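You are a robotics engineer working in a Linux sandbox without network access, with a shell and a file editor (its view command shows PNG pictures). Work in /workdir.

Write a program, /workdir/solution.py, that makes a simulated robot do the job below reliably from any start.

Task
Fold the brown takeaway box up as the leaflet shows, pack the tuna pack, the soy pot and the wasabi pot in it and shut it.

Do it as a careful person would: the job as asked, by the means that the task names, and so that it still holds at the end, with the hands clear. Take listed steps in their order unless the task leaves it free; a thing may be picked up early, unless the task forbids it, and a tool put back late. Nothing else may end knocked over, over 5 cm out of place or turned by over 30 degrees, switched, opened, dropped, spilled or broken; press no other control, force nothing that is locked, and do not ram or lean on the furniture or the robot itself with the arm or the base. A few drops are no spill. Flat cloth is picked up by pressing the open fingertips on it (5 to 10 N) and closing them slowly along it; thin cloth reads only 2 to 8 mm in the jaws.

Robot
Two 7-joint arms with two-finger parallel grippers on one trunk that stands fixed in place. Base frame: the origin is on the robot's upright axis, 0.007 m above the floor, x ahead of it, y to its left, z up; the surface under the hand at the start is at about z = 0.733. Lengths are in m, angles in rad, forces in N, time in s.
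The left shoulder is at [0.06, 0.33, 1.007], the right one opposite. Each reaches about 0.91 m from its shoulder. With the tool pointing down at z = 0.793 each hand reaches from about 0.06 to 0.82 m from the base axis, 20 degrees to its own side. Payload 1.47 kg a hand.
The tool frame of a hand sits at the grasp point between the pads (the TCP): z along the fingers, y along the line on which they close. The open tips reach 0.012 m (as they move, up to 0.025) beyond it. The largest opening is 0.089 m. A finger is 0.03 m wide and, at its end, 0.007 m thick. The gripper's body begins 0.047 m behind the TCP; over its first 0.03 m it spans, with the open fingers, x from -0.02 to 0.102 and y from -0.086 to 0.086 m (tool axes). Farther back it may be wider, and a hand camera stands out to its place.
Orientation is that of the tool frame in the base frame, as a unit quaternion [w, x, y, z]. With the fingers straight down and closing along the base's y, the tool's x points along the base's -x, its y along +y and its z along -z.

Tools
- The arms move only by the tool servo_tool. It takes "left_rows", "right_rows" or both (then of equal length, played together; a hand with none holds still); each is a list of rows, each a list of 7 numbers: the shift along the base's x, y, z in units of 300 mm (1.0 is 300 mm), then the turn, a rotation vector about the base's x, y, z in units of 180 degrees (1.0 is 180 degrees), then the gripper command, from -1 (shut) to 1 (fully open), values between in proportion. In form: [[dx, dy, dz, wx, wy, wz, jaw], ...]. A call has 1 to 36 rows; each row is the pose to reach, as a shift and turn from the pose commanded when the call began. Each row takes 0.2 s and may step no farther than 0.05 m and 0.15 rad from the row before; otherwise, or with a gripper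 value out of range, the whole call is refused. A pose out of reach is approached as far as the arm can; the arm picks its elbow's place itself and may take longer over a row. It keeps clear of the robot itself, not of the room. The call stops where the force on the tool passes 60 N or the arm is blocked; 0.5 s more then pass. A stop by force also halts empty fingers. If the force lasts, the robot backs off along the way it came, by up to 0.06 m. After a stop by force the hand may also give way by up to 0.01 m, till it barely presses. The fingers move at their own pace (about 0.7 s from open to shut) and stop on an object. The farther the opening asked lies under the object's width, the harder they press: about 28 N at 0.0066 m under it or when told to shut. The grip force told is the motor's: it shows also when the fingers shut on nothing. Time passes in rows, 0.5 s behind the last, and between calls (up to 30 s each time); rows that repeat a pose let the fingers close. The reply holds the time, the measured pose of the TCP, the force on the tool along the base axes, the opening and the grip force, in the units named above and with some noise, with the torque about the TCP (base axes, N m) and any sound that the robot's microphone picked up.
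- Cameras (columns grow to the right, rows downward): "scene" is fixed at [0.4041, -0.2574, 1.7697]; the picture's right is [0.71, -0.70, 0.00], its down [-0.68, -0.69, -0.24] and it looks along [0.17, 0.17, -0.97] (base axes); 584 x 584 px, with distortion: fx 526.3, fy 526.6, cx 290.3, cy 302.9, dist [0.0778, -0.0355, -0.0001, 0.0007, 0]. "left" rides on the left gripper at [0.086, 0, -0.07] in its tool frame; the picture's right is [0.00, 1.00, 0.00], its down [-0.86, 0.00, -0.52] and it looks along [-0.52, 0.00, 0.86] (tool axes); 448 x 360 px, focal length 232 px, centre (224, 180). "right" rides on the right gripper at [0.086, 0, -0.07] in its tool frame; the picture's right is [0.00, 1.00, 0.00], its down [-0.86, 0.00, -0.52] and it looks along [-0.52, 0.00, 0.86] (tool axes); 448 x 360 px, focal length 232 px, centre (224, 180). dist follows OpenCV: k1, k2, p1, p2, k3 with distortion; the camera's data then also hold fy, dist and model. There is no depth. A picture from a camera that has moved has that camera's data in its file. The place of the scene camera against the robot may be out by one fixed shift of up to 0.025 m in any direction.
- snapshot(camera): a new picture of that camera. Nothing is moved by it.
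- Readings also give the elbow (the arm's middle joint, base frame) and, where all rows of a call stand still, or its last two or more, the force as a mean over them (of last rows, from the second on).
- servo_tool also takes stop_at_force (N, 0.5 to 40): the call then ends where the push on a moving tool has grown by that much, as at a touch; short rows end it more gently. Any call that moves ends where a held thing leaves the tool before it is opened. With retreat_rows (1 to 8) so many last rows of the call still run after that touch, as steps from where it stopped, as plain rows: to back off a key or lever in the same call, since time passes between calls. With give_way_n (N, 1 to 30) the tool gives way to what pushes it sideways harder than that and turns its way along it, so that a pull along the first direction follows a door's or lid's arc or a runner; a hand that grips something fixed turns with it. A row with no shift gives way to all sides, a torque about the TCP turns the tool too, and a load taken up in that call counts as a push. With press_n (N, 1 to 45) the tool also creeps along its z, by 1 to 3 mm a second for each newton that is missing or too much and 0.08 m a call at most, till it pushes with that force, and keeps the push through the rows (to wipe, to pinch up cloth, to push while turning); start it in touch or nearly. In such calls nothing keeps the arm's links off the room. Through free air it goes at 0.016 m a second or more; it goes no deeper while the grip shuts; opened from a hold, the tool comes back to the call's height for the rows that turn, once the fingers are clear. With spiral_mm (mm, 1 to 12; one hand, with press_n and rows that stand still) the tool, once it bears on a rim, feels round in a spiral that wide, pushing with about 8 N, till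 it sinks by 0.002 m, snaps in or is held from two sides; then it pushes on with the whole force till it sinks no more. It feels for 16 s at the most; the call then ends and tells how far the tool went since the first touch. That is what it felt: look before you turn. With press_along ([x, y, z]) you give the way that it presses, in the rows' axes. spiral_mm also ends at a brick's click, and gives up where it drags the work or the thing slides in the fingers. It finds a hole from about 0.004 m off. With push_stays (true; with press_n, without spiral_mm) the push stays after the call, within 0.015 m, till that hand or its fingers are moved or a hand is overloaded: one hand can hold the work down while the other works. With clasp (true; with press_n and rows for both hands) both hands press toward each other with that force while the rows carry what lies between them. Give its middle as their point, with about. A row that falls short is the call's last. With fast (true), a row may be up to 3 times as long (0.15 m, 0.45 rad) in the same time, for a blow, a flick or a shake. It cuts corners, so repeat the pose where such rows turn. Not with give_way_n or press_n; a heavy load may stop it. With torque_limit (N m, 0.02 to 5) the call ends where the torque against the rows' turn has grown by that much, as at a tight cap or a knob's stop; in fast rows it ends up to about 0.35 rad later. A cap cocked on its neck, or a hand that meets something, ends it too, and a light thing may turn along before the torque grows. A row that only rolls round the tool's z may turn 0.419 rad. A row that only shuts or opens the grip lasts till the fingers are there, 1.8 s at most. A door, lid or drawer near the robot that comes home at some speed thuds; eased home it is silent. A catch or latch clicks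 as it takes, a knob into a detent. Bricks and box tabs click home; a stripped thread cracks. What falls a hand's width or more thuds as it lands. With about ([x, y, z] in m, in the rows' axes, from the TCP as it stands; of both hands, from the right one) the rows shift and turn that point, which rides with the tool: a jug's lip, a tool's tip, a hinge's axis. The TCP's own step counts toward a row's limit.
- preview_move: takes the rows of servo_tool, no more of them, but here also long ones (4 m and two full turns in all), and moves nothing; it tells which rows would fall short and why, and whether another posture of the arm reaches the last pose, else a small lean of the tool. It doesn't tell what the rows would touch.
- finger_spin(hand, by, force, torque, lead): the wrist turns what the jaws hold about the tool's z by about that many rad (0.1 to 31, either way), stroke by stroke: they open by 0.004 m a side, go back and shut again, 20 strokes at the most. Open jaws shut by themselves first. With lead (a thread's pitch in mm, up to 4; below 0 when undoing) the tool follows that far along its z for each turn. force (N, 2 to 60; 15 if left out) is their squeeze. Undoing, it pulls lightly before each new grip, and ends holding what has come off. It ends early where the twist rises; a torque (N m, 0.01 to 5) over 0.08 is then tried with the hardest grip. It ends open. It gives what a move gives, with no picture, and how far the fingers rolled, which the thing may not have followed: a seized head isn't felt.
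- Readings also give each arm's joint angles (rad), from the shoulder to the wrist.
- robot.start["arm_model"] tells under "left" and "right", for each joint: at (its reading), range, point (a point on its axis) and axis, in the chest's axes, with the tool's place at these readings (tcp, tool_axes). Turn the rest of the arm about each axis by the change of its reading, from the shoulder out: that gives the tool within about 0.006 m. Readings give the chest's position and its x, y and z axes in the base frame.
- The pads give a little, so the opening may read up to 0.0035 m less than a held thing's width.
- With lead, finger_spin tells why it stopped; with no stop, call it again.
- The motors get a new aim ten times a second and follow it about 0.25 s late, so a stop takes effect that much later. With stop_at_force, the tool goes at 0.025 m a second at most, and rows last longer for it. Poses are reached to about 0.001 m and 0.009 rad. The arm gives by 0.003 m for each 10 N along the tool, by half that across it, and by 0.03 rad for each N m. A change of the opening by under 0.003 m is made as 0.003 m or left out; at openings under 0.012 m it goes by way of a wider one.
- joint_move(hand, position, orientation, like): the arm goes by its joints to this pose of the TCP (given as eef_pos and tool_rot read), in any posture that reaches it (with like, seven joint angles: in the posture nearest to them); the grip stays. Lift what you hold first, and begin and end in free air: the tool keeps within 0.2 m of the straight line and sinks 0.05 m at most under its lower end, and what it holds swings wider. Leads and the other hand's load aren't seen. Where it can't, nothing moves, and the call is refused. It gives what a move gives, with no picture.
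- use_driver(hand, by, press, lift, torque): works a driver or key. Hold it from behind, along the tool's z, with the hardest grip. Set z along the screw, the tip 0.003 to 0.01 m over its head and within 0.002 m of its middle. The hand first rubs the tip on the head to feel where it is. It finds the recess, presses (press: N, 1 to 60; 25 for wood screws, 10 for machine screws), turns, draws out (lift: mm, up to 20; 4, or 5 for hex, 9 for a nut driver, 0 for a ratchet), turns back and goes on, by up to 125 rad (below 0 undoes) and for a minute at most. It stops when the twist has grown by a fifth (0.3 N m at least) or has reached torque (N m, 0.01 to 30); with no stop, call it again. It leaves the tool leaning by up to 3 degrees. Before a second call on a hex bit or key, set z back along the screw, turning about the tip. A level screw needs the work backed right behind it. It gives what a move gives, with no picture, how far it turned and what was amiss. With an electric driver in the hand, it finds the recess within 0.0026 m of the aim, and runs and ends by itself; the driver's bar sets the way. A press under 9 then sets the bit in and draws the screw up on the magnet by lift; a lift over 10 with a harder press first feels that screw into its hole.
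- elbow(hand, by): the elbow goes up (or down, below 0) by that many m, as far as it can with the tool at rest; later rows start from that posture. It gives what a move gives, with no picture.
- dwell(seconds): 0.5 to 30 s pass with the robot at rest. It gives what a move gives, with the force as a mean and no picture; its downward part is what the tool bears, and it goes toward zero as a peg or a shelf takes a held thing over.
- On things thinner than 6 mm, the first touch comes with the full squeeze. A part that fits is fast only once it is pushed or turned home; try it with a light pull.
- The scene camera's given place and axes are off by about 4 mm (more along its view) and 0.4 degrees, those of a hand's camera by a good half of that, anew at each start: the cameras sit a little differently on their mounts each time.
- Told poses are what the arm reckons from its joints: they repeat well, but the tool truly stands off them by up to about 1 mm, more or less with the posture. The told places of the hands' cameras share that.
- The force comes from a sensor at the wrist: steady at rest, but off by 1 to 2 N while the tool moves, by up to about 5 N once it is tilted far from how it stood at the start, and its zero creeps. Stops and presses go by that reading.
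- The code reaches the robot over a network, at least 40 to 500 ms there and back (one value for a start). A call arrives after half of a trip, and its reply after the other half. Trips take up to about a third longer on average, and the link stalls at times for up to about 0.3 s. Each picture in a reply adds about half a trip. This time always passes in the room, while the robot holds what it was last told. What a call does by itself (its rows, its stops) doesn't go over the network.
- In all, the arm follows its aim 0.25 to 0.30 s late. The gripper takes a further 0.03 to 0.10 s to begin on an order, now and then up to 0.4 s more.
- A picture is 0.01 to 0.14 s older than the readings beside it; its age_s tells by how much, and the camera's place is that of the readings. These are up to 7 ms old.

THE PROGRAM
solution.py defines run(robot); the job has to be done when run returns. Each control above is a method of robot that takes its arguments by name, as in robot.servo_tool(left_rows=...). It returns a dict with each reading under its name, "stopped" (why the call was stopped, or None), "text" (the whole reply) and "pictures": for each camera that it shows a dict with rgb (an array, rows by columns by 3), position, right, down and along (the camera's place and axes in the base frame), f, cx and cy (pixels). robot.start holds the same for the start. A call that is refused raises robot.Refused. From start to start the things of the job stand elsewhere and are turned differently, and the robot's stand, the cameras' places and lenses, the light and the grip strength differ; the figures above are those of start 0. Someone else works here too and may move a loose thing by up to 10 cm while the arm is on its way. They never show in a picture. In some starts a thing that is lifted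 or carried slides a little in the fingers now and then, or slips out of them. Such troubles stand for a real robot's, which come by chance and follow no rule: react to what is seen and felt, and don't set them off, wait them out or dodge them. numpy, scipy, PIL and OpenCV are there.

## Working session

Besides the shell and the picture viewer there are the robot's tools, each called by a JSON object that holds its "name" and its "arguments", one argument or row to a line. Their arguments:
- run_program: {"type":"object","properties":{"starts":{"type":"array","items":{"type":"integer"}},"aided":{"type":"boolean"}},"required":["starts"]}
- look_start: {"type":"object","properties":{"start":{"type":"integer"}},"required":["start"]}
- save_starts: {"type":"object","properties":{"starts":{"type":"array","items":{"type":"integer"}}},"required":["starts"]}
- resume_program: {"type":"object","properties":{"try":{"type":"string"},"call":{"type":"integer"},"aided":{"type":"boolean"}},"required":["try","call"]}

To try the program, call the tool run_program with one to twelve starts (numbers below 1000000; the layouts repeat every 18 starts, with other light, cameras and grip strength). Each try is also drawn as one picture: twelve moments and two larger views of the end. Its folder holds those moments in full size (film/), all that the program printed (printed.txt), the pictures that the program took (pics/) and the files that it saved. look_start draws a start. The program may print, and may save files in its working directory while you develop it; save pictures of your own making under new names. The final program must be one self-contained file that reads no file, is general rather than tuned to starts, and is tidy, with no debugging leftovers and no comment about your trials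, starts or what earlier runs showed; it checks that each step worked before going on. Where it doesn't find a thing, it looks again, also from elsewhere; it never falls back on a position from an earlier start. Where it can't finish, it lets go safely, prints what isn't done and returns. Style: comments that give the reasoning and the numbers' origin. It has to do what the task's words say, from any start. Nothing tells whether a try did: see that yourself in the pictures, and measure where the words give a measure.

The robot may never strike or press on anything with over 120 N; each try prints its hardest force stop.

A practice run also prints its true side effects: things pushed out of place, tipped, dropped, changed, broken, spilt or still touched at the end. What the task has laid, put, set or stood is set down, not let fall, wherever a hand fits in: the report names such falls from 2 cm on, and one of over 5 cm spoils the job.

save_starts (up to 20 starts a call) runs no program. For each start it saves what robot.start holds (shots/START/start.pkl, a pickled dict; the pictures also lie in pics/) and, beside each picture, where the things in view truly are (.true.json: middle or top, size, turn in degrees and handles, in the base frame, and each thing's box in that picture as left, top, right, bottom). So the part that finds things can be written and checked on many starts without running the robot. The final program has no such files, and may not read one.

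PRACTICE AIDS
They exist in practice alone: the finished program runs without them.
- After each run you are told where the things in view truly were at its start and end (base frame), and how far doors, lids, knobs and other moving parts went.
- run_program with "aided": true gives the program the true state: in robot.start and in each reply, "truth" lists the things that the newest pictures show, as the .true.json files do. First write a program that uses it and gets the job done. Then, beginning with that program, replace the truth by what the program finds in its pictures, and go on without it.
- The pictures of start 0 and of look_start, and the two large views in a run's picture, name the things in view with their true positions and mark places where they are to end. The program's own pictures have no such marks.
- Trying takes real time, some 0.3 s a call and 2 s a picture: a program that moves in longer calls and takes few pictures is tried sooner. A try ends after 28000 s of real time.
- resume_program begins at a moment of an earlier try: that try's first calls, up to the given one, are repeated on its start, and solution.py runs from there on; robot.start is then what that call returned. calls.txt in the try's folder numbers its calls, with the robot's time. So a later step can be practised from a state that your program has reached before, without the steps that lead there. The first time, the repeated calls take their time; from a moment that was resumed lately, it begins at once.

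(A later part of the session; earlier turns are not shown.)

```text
truly, parts that move: brown takeaway box right side turns from 90 (shut) to 0 (open) degrees: -0 at the start, -0 to 151 on the way, 89.7 at the end; brown takeaway box right front ear turns from 90 (shut) to 0 (open) degrees: 0 at the start, -45.5 to 140.5 on the way, 89.6 at the end; brown takeaway box right back ear turns from 90 (shut) to 0 (open) degrees: 0.1 at the start, -45.5 to 155.2 on the way, 90.5 at the end; brown takeaway box front wall turns from 90 (shut) to 0 (open) degrees: 0.1 at the start, -0.8 to 91 on the way, 89.5 at the end; brown takeaway box wall top turns from 90 (shut) to 0 (open) degrees: 0 at the start, 0 to 97.6 on the way, 94.6 at the end; brown takeaway box inner wall turns from 90 (shut) to 0 (open) degrees: 0 at the start, 0 to 108.4 on the way, 84.6 at the end; brown takeaway box back wall turns from 90 (shut) to 0 (open) degrees: 0.1 at the start, -0 to 90.5 on the way, 87.8 at the end; brown takeaway box right lid wing turns from 90 (shut) to 0 (open) degrees: 0 at the start, -0.3 to 103.5 on the way, 87.9 at the end
The box is folded, packed and shut.

start 4010: the program ran to its end; ended at 772 s after 387 calls; force stops 0; side effects: none; picture: runs/084_start4010/film.png
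truly, at the start (base frame, m): brown takeaway box middle [0.461, -0.146, 0.745], turned -148.0 degrees; tuna pack middle [0.49, 0.235, 0.757], turned -102.0 degrees; brown takeaway box inside top [0.462, -0.148, 0.746], turned -148.0 degrees; soy pot middle [0.564, 0.219, 0.757], turned -102.0 degrees; wasabi pot middle [0.642, 0.203, 0.757], turned -102.0 degrees; grinder nut middle [0.47, 0.403, 0.907], turned -85.0 degrees; brown takeaway box front wall middle [0.399, -0.047, 0.745], turned to 0.1 degrees (shut 90.0, open 0.0); brown takeaway box right side middle [0.366, -0.206, 0.745], turned to 0.0 degrees (shut 90.0, open 0.0); brown takeaway box left side middle [0.556, -0.087, 0.745], turned to 0.0 degrees (shut 90.0, open 0.0); brown takeaway box wall top middle [0.383, -0.023, 0.745], turned to 0.0 degrees (shut 90.0, open 0.0); grinder head middle [0.47, 0.403, 0.877], turned -85.0 degrees; brown takeaway box back wall middle [0.523, -0.246, 0.745], turned to 0.0 degrees (shut 90.0, open 0.0); brown takeaway box right front ear middle [0.304, -0.106, 0.745], turned to -0.0 degrees (shut 90.0, open 0.0); brown takeaway box left front ear middle [0.494, 0.013, 0.745], turned to -0.0 degrees (shut 90.0, open 0.0); brown takeaway box inner wall middle [0.368, 0.002, 0.745], turned to 0.0 degrees (shut 90.0, open 0.0); brown takeaway box right back ear middle [0.428, -0.305, 0.745], turned to 0.1 degrees (shut 90.0, open 0.0)
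truly, at the end (base frame, m): brown takeaway box middle [0.47, -0.134, 0.745], turned -180.0 degrees; brown takeaway box inside top [0.47, -0.135, 0.746], turned -180.0 degrees; brown takeaway box wall top middle [0.469, -0.045, 0.796], turned to 94.0 degrees (shut 90.0, open 0.0); brown takeaway box front wall middle [0.469, -0.042, 0.771], turned to 89.5 degrees (shut 90.0, open 0.0); brown takeaway box inner wall middle [0.469, -0.049, 0.77], turned to 85.2 degrees (shut 90.0, open 0.0); brown takeaway box lid flap middle [0.469, -0.053, 0.768], turned to 85.3 degrees (shut 90.0, open 0.0); brown takeaway box back wall middle [0.47, -0.226, 0.771], turned to 87.7 degrees (shut 90.0, open 0.0); order tray middle [0.564, 0.219, 0.747], turned -102.0 degrees; brown takeaway box left back ear middle [0.528, -0.222, 0.771], turned to 89.5 degrees (shut 90.0, open 0.0); brown takeaway box lid middle [0.47, -0.141, 0.793], turned to 94.4 degrees (shut 90.0, open 0.0); brown takeaway box right lid wing middle [0.387, -0.139, 0.773], turned to 87.9 degrees (shut 90.0, open 0.0); brown takeaway box right side middle [0.383, -0.134, 0.771], turned to 89.7 degrees (shut 90.0, open 0.0); brown takeaway box left side middle [0.556, -0.133, 0.771], turned to 89.7 degrees (shut 90.0, open 0.0); brown takeaway box left lid wing middle [0.55, -0.137, 0.773], turned to 94.8 degrees (shut 90.0, open 0.0); box leaflet middle [0.866, 0.014, 0.876], turned -85.0 degrees
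truly, parts that move: brown takeaway box front wall turns from 90 (shut) to 0 (open) degrees: 0.1 at the start, -0.3 to 91.9 on the way, 89.5 at the end; brown takeaway box right side turns from 90 (shut) to 0 (open) degrees: 0 at the start, 0 to 149.3 on the way, 89.7 at the end; brown takeaway box left side turns from 90 (shut) to 0 (open) degrees: 0 at the start, 0 to 147.4 on the way, 89.7 at the end; brown takeaway box wall top turns from 90 (shut) to 0 (open) degrees: 0 at the start, 0 to 97.9 on the way, 94 at the end; brown takeaway box back wall turns from 90 (shut) to 0 (open) degrees: 0 at the start, 0 to 90.6 on the way, 87.7 at the end; brown takeaway box right front ear turns from 90 (shut) to 0 (open) degrees: -0 at the start, -38.5 to 138.6 on the way, 89.6 at the end; brown takeaway box left front ear turns from 90 (shut) to 0 (open) degrees: -0 at the start, -29.8 to 139.6 on the way, 89.6 at the end; brown takeaway box inner wall turns from 90 (shut) to 0 (open) degrees: 0 at the start, 0 to 108.6 on the way, 85.2 at the end
The box is folded, packed and shut.

start 4011: the program ran to its end; ended at 886 s after 391 calls; force stops 0; side effects: none; picture: runs/084_start4011/film.png
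truly, at the start (base frame, m): brown takeaway box middle [0.555, -0.228, 0.737], turned 156.0 degrees; tuna pack middle [0.581, 0.199, 0.749], turned -133.0 degrees; brown takeaway box inside top [0.555, -0.23, 0.738], turned 156.0 degrees; soy pot middle [0.631, 0.151, 0.75], turned -133.0 degrees; wasabi pot middle [0.684, 0.102, 0.75], turned -133.0 degrees; brown takeaway box right back ear middle [0.405, -0.288, 0.737], turned to 0.1 degrees (shut 90.0, open 0.0); brown takeaway box back wall middle [0.507, -0.335, 0.737], turned to 0.0 degrees (shut 90.0, open 0.0); brown takeaway box right side middle [0.453, -0.182, 0.737], turned to 0.0 degrees (shut 90.0, open 0.0); brown takeaway box right lid wing middle [0.366, -0.398, 0.737], turned to 0.0 degrees (shut 90.0, open 0.0); brown takeaway box lid middle [0.461, -0.437, 0.737], turned to -0.0 degrees (shut 90.0, open 0.0); brown takeaway box left back ear middle [0.609, -0.381, 0.737], turned to 0.1 degrees (shut 90.0, open 0.0); grinder nut middle [0.627, 0.344, 0.899], turned -98.0 degrees; brown takeaway box left side middle [0.657, -0.275, 0.737], turned to 0.0 degrees (shut 90.0, open 0.0); brown takeaway box right front ear middle [0.502, -0.075, 0.737], turned to -0.0 degrees (shut 90.0, open 0.0); brown takeaway box front wall middle [0.604, -0.121, 0.737], turned to 0.1 degrees (shut 90.0, open 0.0); grinder head middle [0.627, 0.344, 0.869], turned -98.0 degrees
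truly, at the end (base frame, m): brown takeaway box middle [0.46, -0.14, 0.737], turned 180.0 degrees; brown takeaway box inside top [0.46, -0.141, 0.738], turned 180.0 degrees; brown takeaway box wall top middle [0.461, -0.051, 0.788], turned to 94.9 degrees (shut 90.0, open 0.0); brown takeaway box front wall middle [0.461, -0.048, 0.763], turned to 89.5 degrees (shut 90.0, open 0.0); brown takeaway box inner wall middle [0.46, -0.055, 0.762], turned to 84.3 degrees (shut 90.0, open 0.0); brown takeaway box lid flap middle [0.46, -0.059, 0.76], turned to 85.6 degrees (shut 90.0, open 0.0); brown takeaway box back wall middle [0.46, -0.232, 0.763], turned to 88.0 degrees (shut 90.0, open 0.0); brown takeaway box left back ear middle [0.518, -0.227, 0.762], turned to 92.7 degrees (shut 90.0, open 0.0); brown takeaway box lid middle [0.46, -0.146, 0.785], turned to 94.2 degrees (shut 90.0, open 0.0); order tray middle [0.631, 0.151, 0.74], turned -133.0 degrees; brown takeaway box left lid wing middle [0.54, -0.144, 0.765], turned to 96.4 degrees (shut 90.0, open 0.0); brown takeaway box right lid wing middle [0.377, -0.144, 0.765], turned to 88.0 degrees (shut 90.0, open 0.0); brown takeaway box left side middle [0.547, -0.14, 0.763], turned to 89.8 degrees (shut 90.0, open 0.0); brown takeaway box right side middle [0.374, -0.139, 0.763], turned to 89.8 degrees (shut 90.0, open 0.0); grinder head middle [0.627, 0.344, 0.869], turned -98.0 degrees; grinder nut middle [0.627, 0.344, 0.899], turned -98.0 degrees
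truly, parts that move: brown takeaway box right back ear turns from 90 (shut) to 0 (open) degrees: 0.1 at the start, -57.7 to 158.7 on the way, 92.3 at the end; brown takeaway box back wall turns from 90 (shut) to 0 (open) degrees: 0 at the start, 0 to 90.6 on the way, 88 at the end; brown takeaway box right side turns from 90 (shut) to 0 (open) degrees: 0 at the start, 0 to 154.5 on the way, 89.8 at the end; brown takeaway box right lid wing turns from 90 (shut) to 0 (open) degrees: 0 at the start, -0.5 to 102.8 on the way, 88 at the end; brown takeaway box lid turns from 90 (shut) to 0 (open) degrees: -0 at the start, -2.5 to 94.2 on the way, 94.2 at the end; brown takeaway box left back ear turns from 90 (shut) to 0 (open) degrees: 0.1 at the start, -55.6 to 159.6 on the way, 92.7 at the end; brown takeaway box left side turns from 90 (shut) to 0 (open) degrees: 0 at the start, 0 to 154.4 on the way, 89.8 at the end; brown takeaway box right front ear turns from 90 (shut) to 0 (open) degrees: -0 at the start, -57.8 to 141.5 on the way, 89.6 at the end
The box is folded, packed and shut.

start 4012: the program ran to its end; ended at 805 s after 390 calls; force stops 0; side effects: none; picture: runs/084_start4012/film.png
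truly, at the start (base frame, m): brown takeaway box middle [0.499, -0.108, 0.738], turned -154.0 degrees; tuna pack middle [0.508, 0.295, 0.75], turned 162.0 degrees; brown takeaway box inside top [0.5, -0.11, 0.739], turned -154.0 degrees; soy pot middle [0.487, 0.231, 0.75], turned 162.0 degrees; wasabi pot middle [0.465, 0.164, 0.75], turned 162.0 degrees; grinder nut middle [0.445, 0.42, 0.879], turned -82.0 degrees; grinder head middle [0.445, 0.42, 0.853], turned -82.0 degrees; brown takeaway box right side middle [0.398, -0.157, 0.738], turned to 0.0 degrees (shut 90.0, open 0.0); grinder barrel middle [0.445, 0.42, 0.797], turned -82.0 degrees; order tray middle [0.487, 0.231, 0.74], turned 162.0 degrees; brown takeaway box right back ear middle [0.449, -0.262, 0.738], turned to 0.1 degrees (shut 90.0, open 0.0); brown takeaway box right front ear middle [0.347, -0.051, 0.738], turned to -0.0 degrees (shut 90.0, open 0.0); brown takeaway box front wall middle [0.449, -0.003, 0.738], turned to 0.1 degrees (shut 90.0, open 0.0); brown takeaway box back wall middle [0.55, -0.214, 0.738], turned to 0.0 degrees (shut 90.0, open 0.0); brown takeaway box wall top middle [0.436, 0.023, 0.738], turned to 0.0 degrees (shut 90.0, open 0.0); brown takeaway box left side middle [0.6, -0.06, 0.738], turned to 0.0 degrees (shut 90.0, open 0.0)
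truly, at the end (base frame, m): brown takeaway box middle [0.464, -0.143, 0.738], turned -180.0 degrees; brown takeaway box inside top [0.464, -0.145, 0.739], turned -180.0 degrees; brown takeaway box wall top middle [0.464, -0.054, 0.788], turned to 94.9 degrees (shut 90.0, open 0.0); brown takeaway box front wall middle [0.464, -0.051, 0.763], turned to 89.5 degrees (shut 90.0, open 0.0); brown takeaway box inner wall middle [0.464, -0.058, 0.763], turned to 84.3 degrees (shut 90.0, open 0.0); brown takeaway box lid flap middle [0.464, -0.062, 0.761], turned to 86.8 degrees (shut 90.0, open 0.0); brown takeaway box back wall middle [0.464, -0.235, 0.763], turned to 89.0 degrees (shut 90.0, open 0.0); order tray middle [0.487, 0.231, 0.74], turned 162.0 degrees; brown takeaway box left back ear middle [0.522, -0.229, 0.763], turned to 93.2 degrees (shut 90.0, open 0.0); brown takeaway box lid middle [0.464, -0.149, 0.785], turned to 93.2 degrees (shut 90.0, open 0.0); brown takeaway box left lid wing middle [0.543, -0.146, 0.765], turned to 97.0 degrees (shut 90.0, open 0.0); brown takeaway box right lid wing middle [0.381, -0.146, 0.765], turned to 88.0 degrees (shut 90.0, open 0.0); brown takeaway box left side middle [0.55, -0.143, 0.763], turned to 90.0 degrees (shut 90.0, open 0.0); brown takeaway box right side middle [0.377, -0.143, 0.763], turned to 89.9 degrees (shut 90.0, open 0.0); grinder head middle [0.445, 0.42, 0.853], turned -82.0 degrees; grinder nut middle [0.445, 0.42, 0.879], turned -82.0 degrees
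truly, parts that move: brown takeaway box right side turns from 90 (shut) to 0 (open) degrees: 0 at the start, 0 to 156.8 on the way, 89.9 at the end; brown takeaway box right back ear turns from 90 (shut) to 0 (open) degrees: 0.1 at the start, -64.8 to 158 on the way, 92.1 at the end; brown takeaway box right front ear turns from 90 (shut) to 0 (open) degrees: -0 at the start, -64.9 to 141.3 on the way, 89.6 at the end; brown takeaway box front wall turns from 90 (shut) to 0 (open) degrees: 0.1 at the start, -0.1 to 91 on the way, 89.5 at the end; brown takeaway box back wall turns from 90 (shut) to 0 (open) degrees: 0 at the start, -1.2 to 90.6 on the way, 89 at the end; brown takeaway box wall top turns from 90 (shut) to 0 (open) degrees: 0 at the start, 0 to 97.2 on the way, 94.9 at the end; brown takeaway box left side turns from 90 (shut) to 0 (open) degrees: 0 at the start, 0 to 153.8 on the way, 90 at the end; brown takeaway box left front ear turns from 90 (shut) to 0 (open) degrees: -0 at the start, -53.4 to 140.1 on the way, 89.6 at the end
The box is folded, packed and shut.

start 4013: the program ran to its end; ended at 778 s after 387 calls; force stops 0; side effects: none; picture: runs/084_start4013/film.png
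truly, at the start (base frame, m): brown takeaway box middle [0.658, -0.194, 0.742], turned 135.0 degrees; tuna pack middle [0.718, 0.102, 0.754], turned 58.0 degrees; brown takeaway box inside top [0.656, -0.195, 0.743], turned 135.0 degrees; soy pot middle [0.657, 0.14, 0.754], turned 58.0 degrees; wasabi pot middle [0.594, 0.18, 0.754], turned 58.0 degrees; brown takeaway box right lid wing middle [0.421, -0.286, 0.742], turned to 0.0 degrees (shut 90.0, open 0.0); brown takeaway box right back ear middle [0.496, -0.197, 0.742], turned to 0.1 degrees (shut 90.0, open 0.0); order tray middle [0.657, 0.14, 0.744], turned 58.0 degrees; brown takeaway box lid middle [0.495, -0.356, 0.742], turned to -0.0 degrees (shut 90.0, open 0.0); brown takeaway box back wall middle [0.574, -0.276, 0.742], turned to 0.0 degrees (shut 90.0, open 0.0); brown takeaway box right side middle [0.578, -0.114, 0.742], turned to 0.0 degrees (shut 90.0, open 0.0); brown takeaway box lid flap middle [0.419, -0.431, 0.742], turned to 0.0 degrees (shut 90.0, open 0.0); grinder nut middle [0.761, 0.366, 0.897], turned -103.0 degrees; brown takeaway box right front ear middle [0.662, -0.031, 0.742], turned to -0.0 degrees (shut 90.0, open 0.0); grinder head middle [0.761, 0.366, 0.868], turned -103.0 degrees; brown takeaway box left lid wing middle [0.565, -0.43, 0.742], turned to 0.0 degrees (shut 90.0, open 0.0)
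truly, at the end (base frame, m): brown takeaway box middle [0.51, -0.137, 0.742], turned -179.0 degrees; brown takeaway box wall top middle [0.508, -0.048, 0.793], turned to 94.3 degrees (shut 90.0, open 0.0); brown takeaway box front wall middle [0.508, -0.045, 0.768], turned to 89.5 degrees (shut 90.0, open 0.0); brown takeaway box inner wall middle [0.508, -0.052, 0.767], turned to 84.9 degrees (shut 90.0, open 0.0); order tray middle [0.657, 0.14, 0.744], turned 58.0 degrees; brown takeaway box back wall middle [0.511, -0.229, 0.768], turned to 87.7 degrees (shut 90.0, open 0.0); brown takeaway box left back ear middle [0.569, -0.224, 0.767], turned to 89.5 degrees (shut 90.0, open 0.0); brown takeaway box lid middle [0.51, -0.144, 0.79], turned to 94.5 degrees (shut 90.0, open 0.0); brown takeaway box left side middle [0.596, -0.135, 0.768], turned to 89.8 degrees (shut 90.0, open 0.0); brown takeaway box left lid wing middle [0.59, -0.14, 0.77], turned to 96.3 degrees (shut 90.0, open 0.0); brown takeaway box right lid wing middle [0.427, -0.142, 0.77], turned to 87.9 degrees (shut 90.0, open 0.0); brown takeaway box right side middle [0.423, -0.138, 0.768], turned to 89.7 degrees (shut 90.0, open 0.0); grinder head middle [0.761, 0.366, 0.868], turned -103.0 degrees; grinder nut middle [0.761, 0.366, 0.897], turned -103.0 degrees; grinder barrel middle [0.761, 0.366, 0.808], turned -103.0 degrees; grinder foot middle [0.761, 0.366, 0.819], turned -103.0 degrees
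truly, parts that move: brown takeaway box right lid wing turns from 90 (shut) to 0 (open) degrees: 0 at the start, 0 to 103.2 on the way, 87.9 at the end; brown takeaway box right back ear turns from 90 (shut) to 0 (open) degrees: 0.1 at the start, -44.5 to 158.4 on the way, 89.7 at the end; brown takeaway box lid turns from 90 (shut) to 0 (open) degrees: -0 at the start, -3.3 to 94.5 on the way, 94.5 at the end; brown takeaway box back wall turns from 90 (shut) to 0 (open) degrees: 0 at the start, 0 to 90.6 on the way, 87.7 at the end; brown takeaway box right side turns from 90 (shut) to 0 (open) degrees: 0 at the start, 0 to 150.7 on the way, 89.7 at the end; brown takeaway box lid flap turns from 90 (shut) to 0 (open) degrees: 0 at the start, -6 to 121.6 on the way, 85.3 at the end; brown takeaway box right front ear turns from 90 (shut) to 0 (open) degrees: -0 at the start, -44.5 to 139.3 on the way, 89.6 at the end; brown takeaway box left lid wing turns from 90 (shut) to 0 (open) degrees: 0 at the start, 0 to 165.3 on the way, 96.3 at the end
The box is folded, packed and shut.

start 4014: the program ran to its end; ended at 874 s after 394 calls; force stops 0; side effects: none; picture: runs/084_start4014/film.png
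truly, at the start (base frame, m): brown takeaway box middle [0.651, -0.216, 0.735], turned 171.0 degrees; tuna pack middle [0.569, 0.059, 0.747], turned -7.0 degrees; brown takeaway box inside top [0.651, -0.218, 0.736], turned 171.0 degrees; soy pot middle [0.578, 0.136, 0.747], turned -7.0 degrees; wasabi pot middle [0.587, 0.215, 0.747], turned -7.0 degrees; brown takeaway box right back ear middle [0.522, -0.315, 0.735], turned to 0.1 degrees (shut 90.0, open 0.0); brown takeaway box right side middle [0.54, -0.199, 0.735], turned to 0.0 degrees (shut 90.0, open 0.0); grinder nut middle [0.561, 0.351, 0.896], turned -85.0 degrees; brown takeaway box right lid wing middle [0.515, -0.431, 0.735], turned to 0.0 degrees (shut 90.0, open 0.0); grinder head middle [0.561, 0.351, 0.866], turned -85.0 degrees; brown takeaway box back wall middle [0.633, -0.332, 0.735], turned to 0.0 degrees (shut 90.0, open 0.0); brown takeaway box right front ear middle [0.558, -0.083, 0.735], turned to -0.0 degrees (shut 90.0, open 0.0); brown takeaway box lid middle [0.616, -0.443, 0.735], turned to -0.0 degrees (shut 90.0, open 0.0); grinder barrel middle [0.561, 0.351, 0.803], turned -85.0 degrees; order tray middle [0.578, 0.136, 0.737], turned -7.0 degrees; brown takeaway box front wall middle [0.669, -0.1, 0.735], turned to 0.1 degrees (shut 90.0, open 0.0)
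truly, at the end (base frame, m): brown takeaway box middle [0.475, -0.142, 0.735], turned 180.0 degrees; brown takeaway box inside top [0.475, -0.144, 0.736], turned 180.0 degrees; brown takeaway box wall top middle [0.475, -0.054, 0.785], turned to 94.8 degrees (shut 90.0, open 0.0); brown takeaway box front wall middle [0.475, -0.05, 0.76], turned to 89.5 degrees (shut 90.0, open 0.0); brown takeaway box inner wall middle [0.475, -0.058, 0.76], turned to 84.4 degrees (shut 90.0, open 0.0); brown takeaway box lid flap middle [0.475, -0.061, 0.758], turned to 87.5 degrees (shut 90.0, open 0.0); order tray middle [0.578, 0.136, 0.737], turned -7.0 degrees; brown takeaway box back wall middle [0.475, -0.234, 0.76], turned to 89.5 degrees (shut 90.0, open 0.0); brown takeaway box left back ear middle [0.533, -0.23, 0.76], turned to 92.0 degrees (shut 90.0, open 0.0); brown takeaway box lid middle [0.475, -0.148, 0.783], turned to 92.6 degrees (shut 90.0, open 0.0); brown takeaway box left lid wing middle [0.554, -0.145, 0.763], turned to 96.3 degrees (shut 90.0, open 0.0); brown takeaway box left side middle [0.561, -0.142, 0.76], turned to 89.8 degrees (shut 90.0, open 0.0); brown takeaway box right lid wing middle [0.392, -0.145, 0.762], turned to 87.9 degrees (shut 90.0, open 0.0); brown takeaway box right side middle [0.388, -0.142, 0.76], turned to 89.8 degrees (shut 90.0, open 0.0); grinder head middle [0.561, 0.351, 0.866], turned -85.0 degrees; grinder nut middle [0.561, 0.351, 0.896], turned -85.0 degrees
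truly, parts that move: brown takeaway box right back ear turns from 90 (shut) to 0 (open) degrees: 0.1 at the start, -55.7 to 158.9 on the way, 92.5 at the end; brown takeaway box right side turns from 90 (shut) to 0 (open) degrees: 0 at the start, 0 to 154 on the way, 89.8 at the end; brown takeaway box right lid wing turns from 90 (shut) to 0 (open) degrees: 0 at the start, -0.1 to 103.6 on the way, 87.9 at the end; brown takeaway box back wall turns from 90 (shut) to 0 (open) degrees: 0 at the start, -0.1 to 90.6 on the way, 89.5 at the end; brown takeaway box right front ear turns from 90 (shut) to 0 (open) degrees: -0 at the start, -55.7 to 140.6 on the way, 89.6 at the end; brown takeaway box lid turns from 90 (shut) to 0 (open) degrees: -0 at the start, -2.2 to 92.6 on the way, 92.6 at the end; brown takeaway box front wall turns from 90 (shut) to 0 (open) degrees: 0.1 at the start, -0 to 91 on the way, 89.5 at the end; brown takeaway box left back ear turns from 90 (shut) to 0 (open) degrees: 0.1 at the start, -42.9 to 157.9 on the way, 92 at the end
The box is folded, packed and shut.

start 4015: the program ran to its end; ended at 772 s after 387 calls; force stops 0; side effects: none; picture: runs/084_start4015/film.png
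truly, at the start (base frame, m): brown takeaway box middle [0.523, -0.13, 0.746], turned 177.0 degrees; tuna pack middle [0.501, 0.191, 0.758], turned 39.0 degrees; brown takeaway box inside top [0.523, -0.132, 0.747], turned 177.0 degrees; soy pot middle [0.457, 0.244, 0.759], turned 39.0 degrees; wasabi pot middle [0.412, 0.3, 0.759], turned 39.0 degrees; brown takeaway box right side middle [0.411, -0.125, 0.746], turned to 0.0 degrees (shut 90.0, open 0.0); brown takeaway box right front ear middle [0.417, -0.007, 0.746], turned to -0.0 degrees (shut 90.0, open 0.0); brown takeaway box front wall middle [0.529, -0.013, 0.746], turned to 0.1 degrees (shut 90.0, open 0.0); brown takeaway box right back ear middle [0.406, -0.241, 0.746], turned to 0.1 degrees (shut 90.0, open 0.0); brown takeaway box wall top middle [0.531, 0.016, 0.746], turned to 0.0 degrees (shut 90.0, open 0.0); brown takeaway box back wall middle [0.518, -0.247, 0.746], turned to 0.0 degrees (shut 90.0, open 0.0); brown takeaway box inner wall middle [0.532, 0.044, 0.746], turned to 0.0 degrees (shut 90.0, open 0.0); grinder head middle [0.415, 0.442, 0.88], turned -87.0 degrees; brown takeaway box left side middle [0.636, -0.135, 0.746], turned to 0.0 degrees (shut 90.0, open 0.0); order tray middle [0.457, 0.244, 0.748], turned 39.0 degrees; brown takeaway box left front ear middle [0.641, -0.018, 0.746], turned to -0.0 degrees (shut 90.0, open 0.0)
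truly, at the end (base frame, m): brown takeaway box middle [0.468, -0.129, 0.746], turned 180.0 degrees; brown takeaway box wall top middle [0.469, -0.041, 0.797], turned to 94.3 degrees (shut 90.0, open 0.0); brown takeaway box front wall middle [0.469, -0.037, 0.772], turned to 89.5 degrees (shut 90.0, open 0.0); brown takeaway box inner wall middle [0.469, -0.044, 0.771], turned to 84.9 degrees (shut 90.0, open 0.0); brown takeaway box back wall middle [0.468, -0.222, 0.772], turned to 87.7 degrees (shut 90.0, open 0.0); order tray middle [0.457, 0.244, 0.748], turned 39.0 degrees; brown takeaway box right back ear middle [0.41, -0.217, 0.772], turned to 89.7 degrees (shut 90.0, open 0.0); brown takeaway box left back ear middle [0.526, -0.218, 0.772], turned to 89.5 degrees (shut 90.0, open 0.0); brown takeaway box lid middle [0.468, -0.136, 0.794], turned to 94.4 degrees (shut 90.0, open 0.0); brown takeaway box right side middle [0.382, -0.129, 0.772], turned to 89.7 degrees (shut 90.0, open 0.0); brown takeaway box left side middle [0.555, -0.129, 0.772], turned to 89.8 degrees (shut 90.0, open 0.0); brown takeaway box left lid wing middle [0.548, -0.134, 0.774], turned to 95.9 degrees (shut 90.0, open 0.0); brown takeaway box right lid wing middle [0.386, -0.133, 0.774], turned to 87.9 degrees (shut 90.0, open 0.0); box leaflet middle [0.802, 0.043, 0.877], turned -87.0 degrees; press leaflet middle [0.826, -0.391, 0.877], turned -87.0 degrees
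truly, parts that move: brown takeaway box right side turns from 90 (shut) to 0 (open) degrees: 0 at the start, 0 to 149.9 on the way, 89.7 at the end; brown takeaway box right front ear turns from 90 (shut) to 0 (open) degrees: -0 at the start, -41.2 to 139 on the way, 89.6 at the end; brown takeaway box front wall turns from 90 (shut) to 0 (open) degrees: 0.1 at the start, -0.7 to 91.1 on the way, 89.5 at the end; brown takeaway box right back ear turns from 90 (shut) to 0 (open) degrees: 0.1 at the start, -41.2 to 156.8 on the way, 89.7 at the end; brown takeaway box wall top turns from 90 (shut) to 0 (open) degrees: 0 at the start, 0 to 98 on the way, 94.3 at the end; brown takeaway box back wall turns from 90 (shut) to 0 (open) degrees: 0 at the start, 0 to 90.6 on the way, 87.7 at the end; brown takeaway box inner wall turns from 90 (shut) to 0 (open) degrees: 0 at the start, 0 to 109.8 on the way, 84.9 at the end; brown takeaway box left side turns from 90 (shut) to 0 (open) degrees: 0 at the start, 0 to 151.6 on the way, 89.8 at the end
The box is folded, packed and shut.

start 4016: the program ran to its end; ended at 866 s after 399 calls; force stops 0; side effects: none; picture: runs/084_start4016/film.png
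truly, at the start (base frame, m): brown takeaway box middle [0.525, -0.243, 0.745], turned 120.0 degrees; tuna pack middle [0.475, 0.22, 0.757], turned -129.0 degrees; brown takeaway box inside top [0.524, -0.244, 0.746], turned 120.0 degrees; soy pot middle [0.532, 0.174, 0.758], turned -129.0 degrees; wasabi pot middle [0.593, 0.126, 0.758], turned -129.0 degrees; order tray middle [0.532, 0.174, 0.747], turned -129.0 degrees; grinder nut middle [0.593, 0.416, 0.906], turned -97.0 degrees; brown takeaway box right back ear middle [0.368, -0.204, 0.745], turned to 0.1 degrees (shut 90.0, open 0.0); grinder head middle [0.593, 0.416, 0.876], turned -97.0 degrees; brown takeaway box back wall middle [0.423, -0.301, 0.745], turned to 0.0 degrees (shut 90.0, open 0.0); brown takeaway box right side middle [0.47, -0.146, 0.745], turned to 0.0 degrees (shut 90.0, open 0.0); brown takeaway box right lid wing middle [0.273, -0.27, 0.745], turned to 0.0 degrees (shut 90.0, open 0.0); brown takeaway box lid middle [0.326, -0.357, 0.745], turned to -0.0 degrees (shut 90.0, open 0.0); grinder barrel middle [0.593, 0.416, 0.813], turned -97.0 degrees; brown takeaway box left back ear middle [0.479, -0.398, 0.745], turned to 0.1 degrees (shut 90.0, open 0.0); brown takeaway box left side middle [0.581, -0.341, 0.745], turned to 0.0 degrees (shut 90.0, open 0.0)
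truly, at the end (base frame, m): brown takeaway box middle [0.464, -0.144, 0.745], turned 180.0 degrees; brown takeaway box wall top middle [0.464, -0.056, 0.796], turned to 93.5 degrees (shut 90.0, open 0.0); brown takeaway box front wall middle [0.465, -0.052, 0.77], turned to 89.5 degrees (shut 90.0, open 0.0); brown takeaway box inner wall middle [0.464, -0.059, 0.77], turned to 85.7 degrees (shut 90.0, open 0.0); order tray middle [0.532, 0.174, 0.747], turned -129.0 degrees; brown takeaway box back wall middle [0.464, -0.236, 0.77], turned to 89.8 degrees (shut 90.0, open 0.0); brown takeaway box left back ear middle [0.522, -0.232, 0.77], turned to 91.5 degrees (shut 90.0, open 0.0); brown takeaway box lid middle [0.464, -0.149, 0.793], turned to 92.1 degrees (shut 90.0, open 0.0); brown takeaway box left lid wing middle [0.544, -0.147, 0.773], turned to 94.5 degrees (shut 90.0, open 0.0); brown takeaway box right lid wing middle [0.381, -0.146, 0.773], turned to 87.9 degrees (shut 90.0, open 0.0); brown takeaway box left side middle [0.551, -0.144, 0.77], turned to 89.6 degrees (shut 90.0, open 0.0); brown takeaway box right side middle [0.377, -0.144, 0.77], turned to 89.6 degrees (shut 90.0, open 0.0); grinder head middle [0.593, 0.416, 0.876], turned -97.0 degrees; grinder nut middle [0.593, 0.416, 0.906], turned -97.0 degrees; grinder barrel middle [0.593, 0.416, 0.813], turned -97.0 degrees; grinder foot middle [0.593, 0.416, 0.825], turned -97.0 degrees
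truly, parts that move: brown takeaway box right back ear turns from 90 (shut) to 0 (open) degrees: 0.1 at the start, -55.8 to 156 on the way, 90.9 at the end; brown takeaway box back wall turns from 90 (shut) to 0 (open) degrees: 0 at the start, -3.1 to 90.5 on the way, 89.8 at the end; brown takeaway box right side turns from 90 (shut) to 0 (open) degrees: 0 at the start, 0 to 154 on the way, 89.6 at the end; brown takeaway box right lid wing turns from 90 (shut) to 0 (open) degrees: 0 at the start, -0.5 to 103 on the way, 87.9 at the end; brown takeaway box lid turns from 90 (shut) to 0 (open) degrees: -0 at the start, -1.9 to 92.1 on the way, 92.1 at the end; brown takeaway box left back ear turns from 90 (shut) to 0 (open) degrees: 0.1 at the start, -29.5 to 157.2 on the way, 91.5 at the end; brown takeaway box left side turns from 90 (shut) to 0 (open) degrees: 0 at the start, 0 to 147.4 on the way, 89.6 at the end; brown takeaway box front wall turns from 90 (shut) to 0 (open) degrees: 0.1 at the start, -0 to 91 on the way, 89.5 at the end
The box is folded, packed and shut.

start 4017: the program ran to its end; ended at 758 s after 388 calls; force stops 0; side effects: none; picture: runs/084_start4017/film.png
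truly, at the start (base frame, m): brown takeaway box middle [0.624, -0.213, 0.733], turned 170.0 degrees; tuna pack middle [0.55, 0.186, 0.745], turned 154.0 degrees; brown takeaway box inside top [0.624, -0.215, 0.734], turned 170.0 degrees; soy pot middle [0.516, 0.118, 0.747], turned 154.0 degrees; wasabi pot middle [0.482, 0.047, 0.747], turned 154.0 degrees; grinder nut middle [0.486, 0.323, 0.886], turned -83.0 degrees; grinder head middle [0.486, 0.323, 0.857], turned -83.0 degrees; grinder barrel middle [0.486, 0.323, 0.798], turned -83.0 degrees; brown takeaway box right side middle [0.514, -0.194, 0.733], turned to -0.0 degrees (shut 90.0, open 0.0); order tray middle [0.516, 0.118, 0.735], turned 154.0 degrees; grinder foot middle [0.486, 0.323, 0.809], turned -83.0 degrees; brown takeaway box right front ear middle [0.534, -0.078, 0.733], turned to 0.0 degrees (shut 90.0, open 0.0); brown takeaway box right back ear middle [0.494, -0.309, 0.733], turned to 0.1 degrees (shut 90.0, open 0.0); brown takeaway box front wall middle [0.644, -0.097, 0.733], turned to 0.1 degrees (shut 90.0, open 0.0); brown takeaway box back wall middle [0.605, -0.329, 0.733], turned to 0.1 degrees (shut 90.0, open 0.0); worn burr middle [0.392, 0.438, 0.744], turned -83.0 degrees
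truly, at the end (base frame, m): brown takeaway box middle [0.464, -0.159, 0.733], turned 178.0 degrees; brown takeaway box inside top [0.464, -0.161, 0.734], turned 178.0 degrees; order tray middle [0.516, 0.118, 0.735], turned 154.0 degrees; brown takeaway box wall top middle [0.466, -0.07, 0.784], turned to 94.9 degrees (shut 90.0, open 0.0); brown takeaway box front wall middle [0.467, -0.067, 0.759], turned to 89.5 degrees (shut 90.0, open 0.0); brown takeaway box inner wall middle [0.466, -0.074, 0.758], turned to 84.3 degrees (shut 90.0, open 0.0); brown takeaway box back wall middle [0.461, -0.251, 0.759], turned to 87.9 degrees (shut 90.0, open 0.0); brown takeaway box left back ear middle [0.519, -0.248, 0.758], turned to 91.6 degrees (shut 90.0, open 0.0); brown takeaway box lid middle [0.463, -0.166, 0.781], turned to 94.3 degrees (shut 90.0, open 0.0); brown takeaway box left lid wing middle [0.543, -0.166, 0.761], turned to 95.6 degrees (shut 90.0, open 0.0); brown takeaway box right lid wing middle [0.381, -0.16, 0.761], turned to 88.0 degrees (shut 90.0, open 0.0); brown takeaway box right side middle [0.377, -0.156, 0.759], turned to 89.8 degrees (shut 90.0, open 0.0); brown takeaway box left side middle [0.55, -0.162, 0.759], turned to 89.8 degrees (shut 90.0, open 0.0); grinder barrel middle [0.486, 0.323, 0.798], turned -83.0 degrees; grinder foot middle [0.486, 0.323, 0.809], turned -83.0 degrees; worn burr middle [0.392, 0.438, 0.744], turned -83.0 degrees
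truly, parts that move: brown takeaway box right side turns from 90 (shut) to 0 (open) degrees: -0 at the start, -0 to 151.5 on the way, 89.8 at the end; brown takeaway box right front ear turns from 90 (shut) to 0 (open) degrees: 0 at the start, -47.4 to 141 on the way, 89.6 at the end; brown takeaway box right back ear turns from 90 (shut) to 0 (open) degrees: 0.1 at the start, -47.3 to 159.1 on the way, 91.2 at the end; brown takeaway box front wall turns from 90 (shut) to 0 (open) degrees: 0.1 at the start, -0.5 to 91.3 on the way, 89.5 at the end; brown takeaway box back wall turns from 90 (shut) to 0 (open) degrees: 0.1 at the start, 0 to 90.6 on the way, 87.9 at the end; brown takeaway box wall top turns from 90 (shut) to 0 (open) degrees: 0 at the start, 0 to 97.6 on the way, 94.9 at the end; brown takeaway box right lid wing turns from 90 (shut) to 0 (open) degrees: 0 at the start, -0.3 to 103.1 on the way, 88 at the end; brown takeaway box lid turns from 90 (shut) to 0 (open) degrees: -0.1 at the start, -2.2 to 94.3 on the way, 94.3 at the end
The box is folded, packed and shut.

start 4018: the program ran to its end; ended at 742 s after 390 calls; force stops 0; side effects: none; picture: runs/084_start4018/film.png
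truly, at the start (base frame, m): brown takeaway box middle [0.472, -0.328, 0.741], turned 141.0 degrees; tuna pack middle [0.615, 0.114, 0.754], turned 121.0 degrees; brown takeaway box inside top [0.47, -0.329, 0.742], turned 141.0 degrees; soy pot middle [0.555, 0.078, 0.753], turned 121.0 degrees; wasabi pot middle [0.493, 0.041, 0.753], turned 121.0 degrees; grinder nut middle [0.551, 0.285, 0.902], turned -99.0 degrees; grinder head middle [0.551, 0.285, 0.872], turned -99.0 degrees; order tray middle [0.555, 0.078, 0.743], turned 121.0 degrees; grinder barrel middle [0.551, 0.285, 0.809], turned -99.0 degrees; brown takeaway box back wall middle [0.398, -0.419, 0.741], turned to 0.1 degrees (shut 90.0, open 0.0); brown takeaway box right side middle [0.384, -0.257, 0.741], turned to -0.0 degrees (shut 90.0, open 0.0); brown takeaway box right back ear middle [0.311, -0.349, 0.741], turned to 0.1 degrees (shut 90.0, open 0.0); grinder foot middle [0.551, 0.285, 0.821], turned -99.0 degrees; brown takeaway box left side middle [0.559, -0.398, 0.741], turned to -0.0 degrees (shut 90.0, open 0.0); brown takeaway box left back ear middle [0.486, -0.489, 0.741], turned to 0.1 degrees (shut 90.0, open 0.0); brown takeaway box front wall middle [0.545, -0.236, 0.741], turned to 0.1 degrees (shut 90.0, open 0.0)
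truly, at the end (base frame, m): brown takeaway box middle [0.47, -0.188, 0.741], turned 180.0 degrees; brown takeaway box inside top [0.47, -0.19, 0.742], turned 180.0 degrees; brown takeaway box wall top middle [0.47, -0.099, 0.791], turned to 94.6 degrees (shut 90.0, open 0.0); brown takeaway box front wall middle [0.47, -0.096, 0.766], turned to 89.5 degrees (shut 90.0, open 0.0); order tray middle [0.555, 0.078, 0.743], turned 121.0 degrees; brown takeaway box inner wall middle [0.47, -0.103, 0.766], turned to 84.5 degrees (shut 90.0, open 0.0); brown takeaway box lid flap middle [0.47, -0.107, 0.764], turned to 88.3 degrees (shut 90.0, open 0.0); brown takeaway box back wall middle [0.469, -0.279, 0.766], turned to 90.2 degrees (shut 90.0, open 0.0); brown takeaway box left back ear middle [0.527, -0.275, 0.766], turned to 92.5 degrees (shut 90.0, open 0.0); brown takeaway box lid middle [0.47, -0.193, 0.788], turned to 92.0 degrees (shut 90.0, open 0.0); brown takeaway box right lid wing middle [0.387, -0.189, 0.768], turned to 87.9 degrees (shut 90.0, open 0.0); brown takeaway box left lid wing middle [0.55, -0.191, 0.768], turned to 95.7 degrees (shut 90.0, open 0.0); brown takeaway box right side middle [0.383, -0.187, 0.766], turned to 89.7 degrees (shut 90.0, open 0.0); brown takeaway box left side middle [0.556, -0.189, 0.766], turned to 89.9 degrees (shut 90.0, open 0.0); grinder head middle [0.551, 0.285, 0.872], turned -99.0 degrees; grinder nut middle [0.551, 0.285, 0.902], turned -99.0 degrees
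truly, parts that move: brown takeaway box back wall turns from 90 (shut) to 0 (open) degrees: 0.1 at the start, 0 to 90.5 on the way, 90.2 at the end; brown takeaway box right side turns from 90 (shut) to 0 (open) degrees: -0 at the start, -0 to 152 on the way, 89.7 at the end; brown takeaway box right back ear turns from 90 (shut) to 0 (open) degrees: 0.1 at the start, -48.9 to 157.4 on the way, 91.4 at the end; brown takeaway box left side turns from 90 (shut) to 0 (open) degrees: -0 at the start, -0 to 154.2 on the way, 89.9 at the end; brown takeaway box left back ear turns from 90 (shut) to 0 (open) degrees: 0.1 at the start, -55.2 to 159.6 on the way, 92.5 at the end; brown takeaway box front wall turns from 90 (shut) to 0 (open) degrees: 0.1 at the start, -0.6 to 91.2 on the way, 89.5 at the end; brown takeaway box right front ear turns from 90 (shut) to 0 (open) degrees: 0 at the start, -48.9 to 137.7 on the way, 89.6 at the end; brown takeaway box wall top turns from 90 (shut) to 0 (open) degrees: 0 at the start, 0 to 97.4 on the way, 94.6 at the end
The box is folded, packed and shut.
```

```bash
cd /workdir && mkdir -p bak/s084 && cp src/* bak/s084/ && cp solution.py bak/s084/solution_final.py && cat mont.py; ls runs/084_start4007 runs/084_start4007/film; ls runs/084_start4007/pics | grep png | tail -22; tail -5 runs/084_start4007/calls.txt | cut -c1-200
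```

```text
import sys,glob
from PIL import Image,ImageDraw
out,cols,scale=sys.argv[1],int(sys.argv[2]),float(sys.argv[3]); fs=sys.argv[4:]
ims=[Image.open(f).convert('RGB') for f in fs]
ims=[i.resize((int(i.width*scale),int(i.height*scale)),Image.LANCZOS) for i in ims]
w=max(i.width for i in ims);h=max(i.height for i in ims)
W=Image.new('RGB',(w*cols,h*((len(ims)+cols-1)//cols)))
for k,(i,f) in enumerate(zip(ims,fs)):
    i=i.point(lambda v:int(255*(v/255)**0.75))
    ImageDraw.Draw(i).text((3,3),'/'.join(f.split('/')[-3::2]),fill=(255,255,0))
    W.paste(i,((k%cols)*w,(k//cols)*h))
W.save(out)
runs/084_start4007:
calls.txt
film
film.png
pics
printed.txt
solution.py

runs/084_start4007/film:
00_0s.png
01_40s.png
02_77s.png
03_125s.png
04_183s.png
05_272s.png
06_377s.png
07_458s.png
08_532s.png
09_643s.png
10_754s.png
11_853s.png
348_left.png
349_right.png
350_scene.png
375_left.png
376_right.png
378_scene.png
380_left.png
382_left.png
393_left.png
396_left.png
398_left.png
409_left.png
411_left.png
413_left.png
415_left.png
427_left.png
430_left.png
431_right.png
432_scene.png
460_left.png
461_right.png
462_scene.png
418 849.8 s servo_tool
419 852.5 s servo_tool
420 852.6 s snapshot
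421 852.9 s snapshot
422 853.2 s snapshot
```

```bash
cd /workdir && fs=""; for d in runs/084_start40*; do fs="$fs $(ls $d/pics/*_left.png | tail -3 | head -1)"; done; python3 mont.py v/inbox084.png 4 0.8 $fs; fs=""; for d in runs/084_start40*; do fs="$fs $(ls $d/pics/*_left.png | tail -1)"; done; python3 mont.py v/end084.png 4 0.8 $fs
```

```text
(no output)
```

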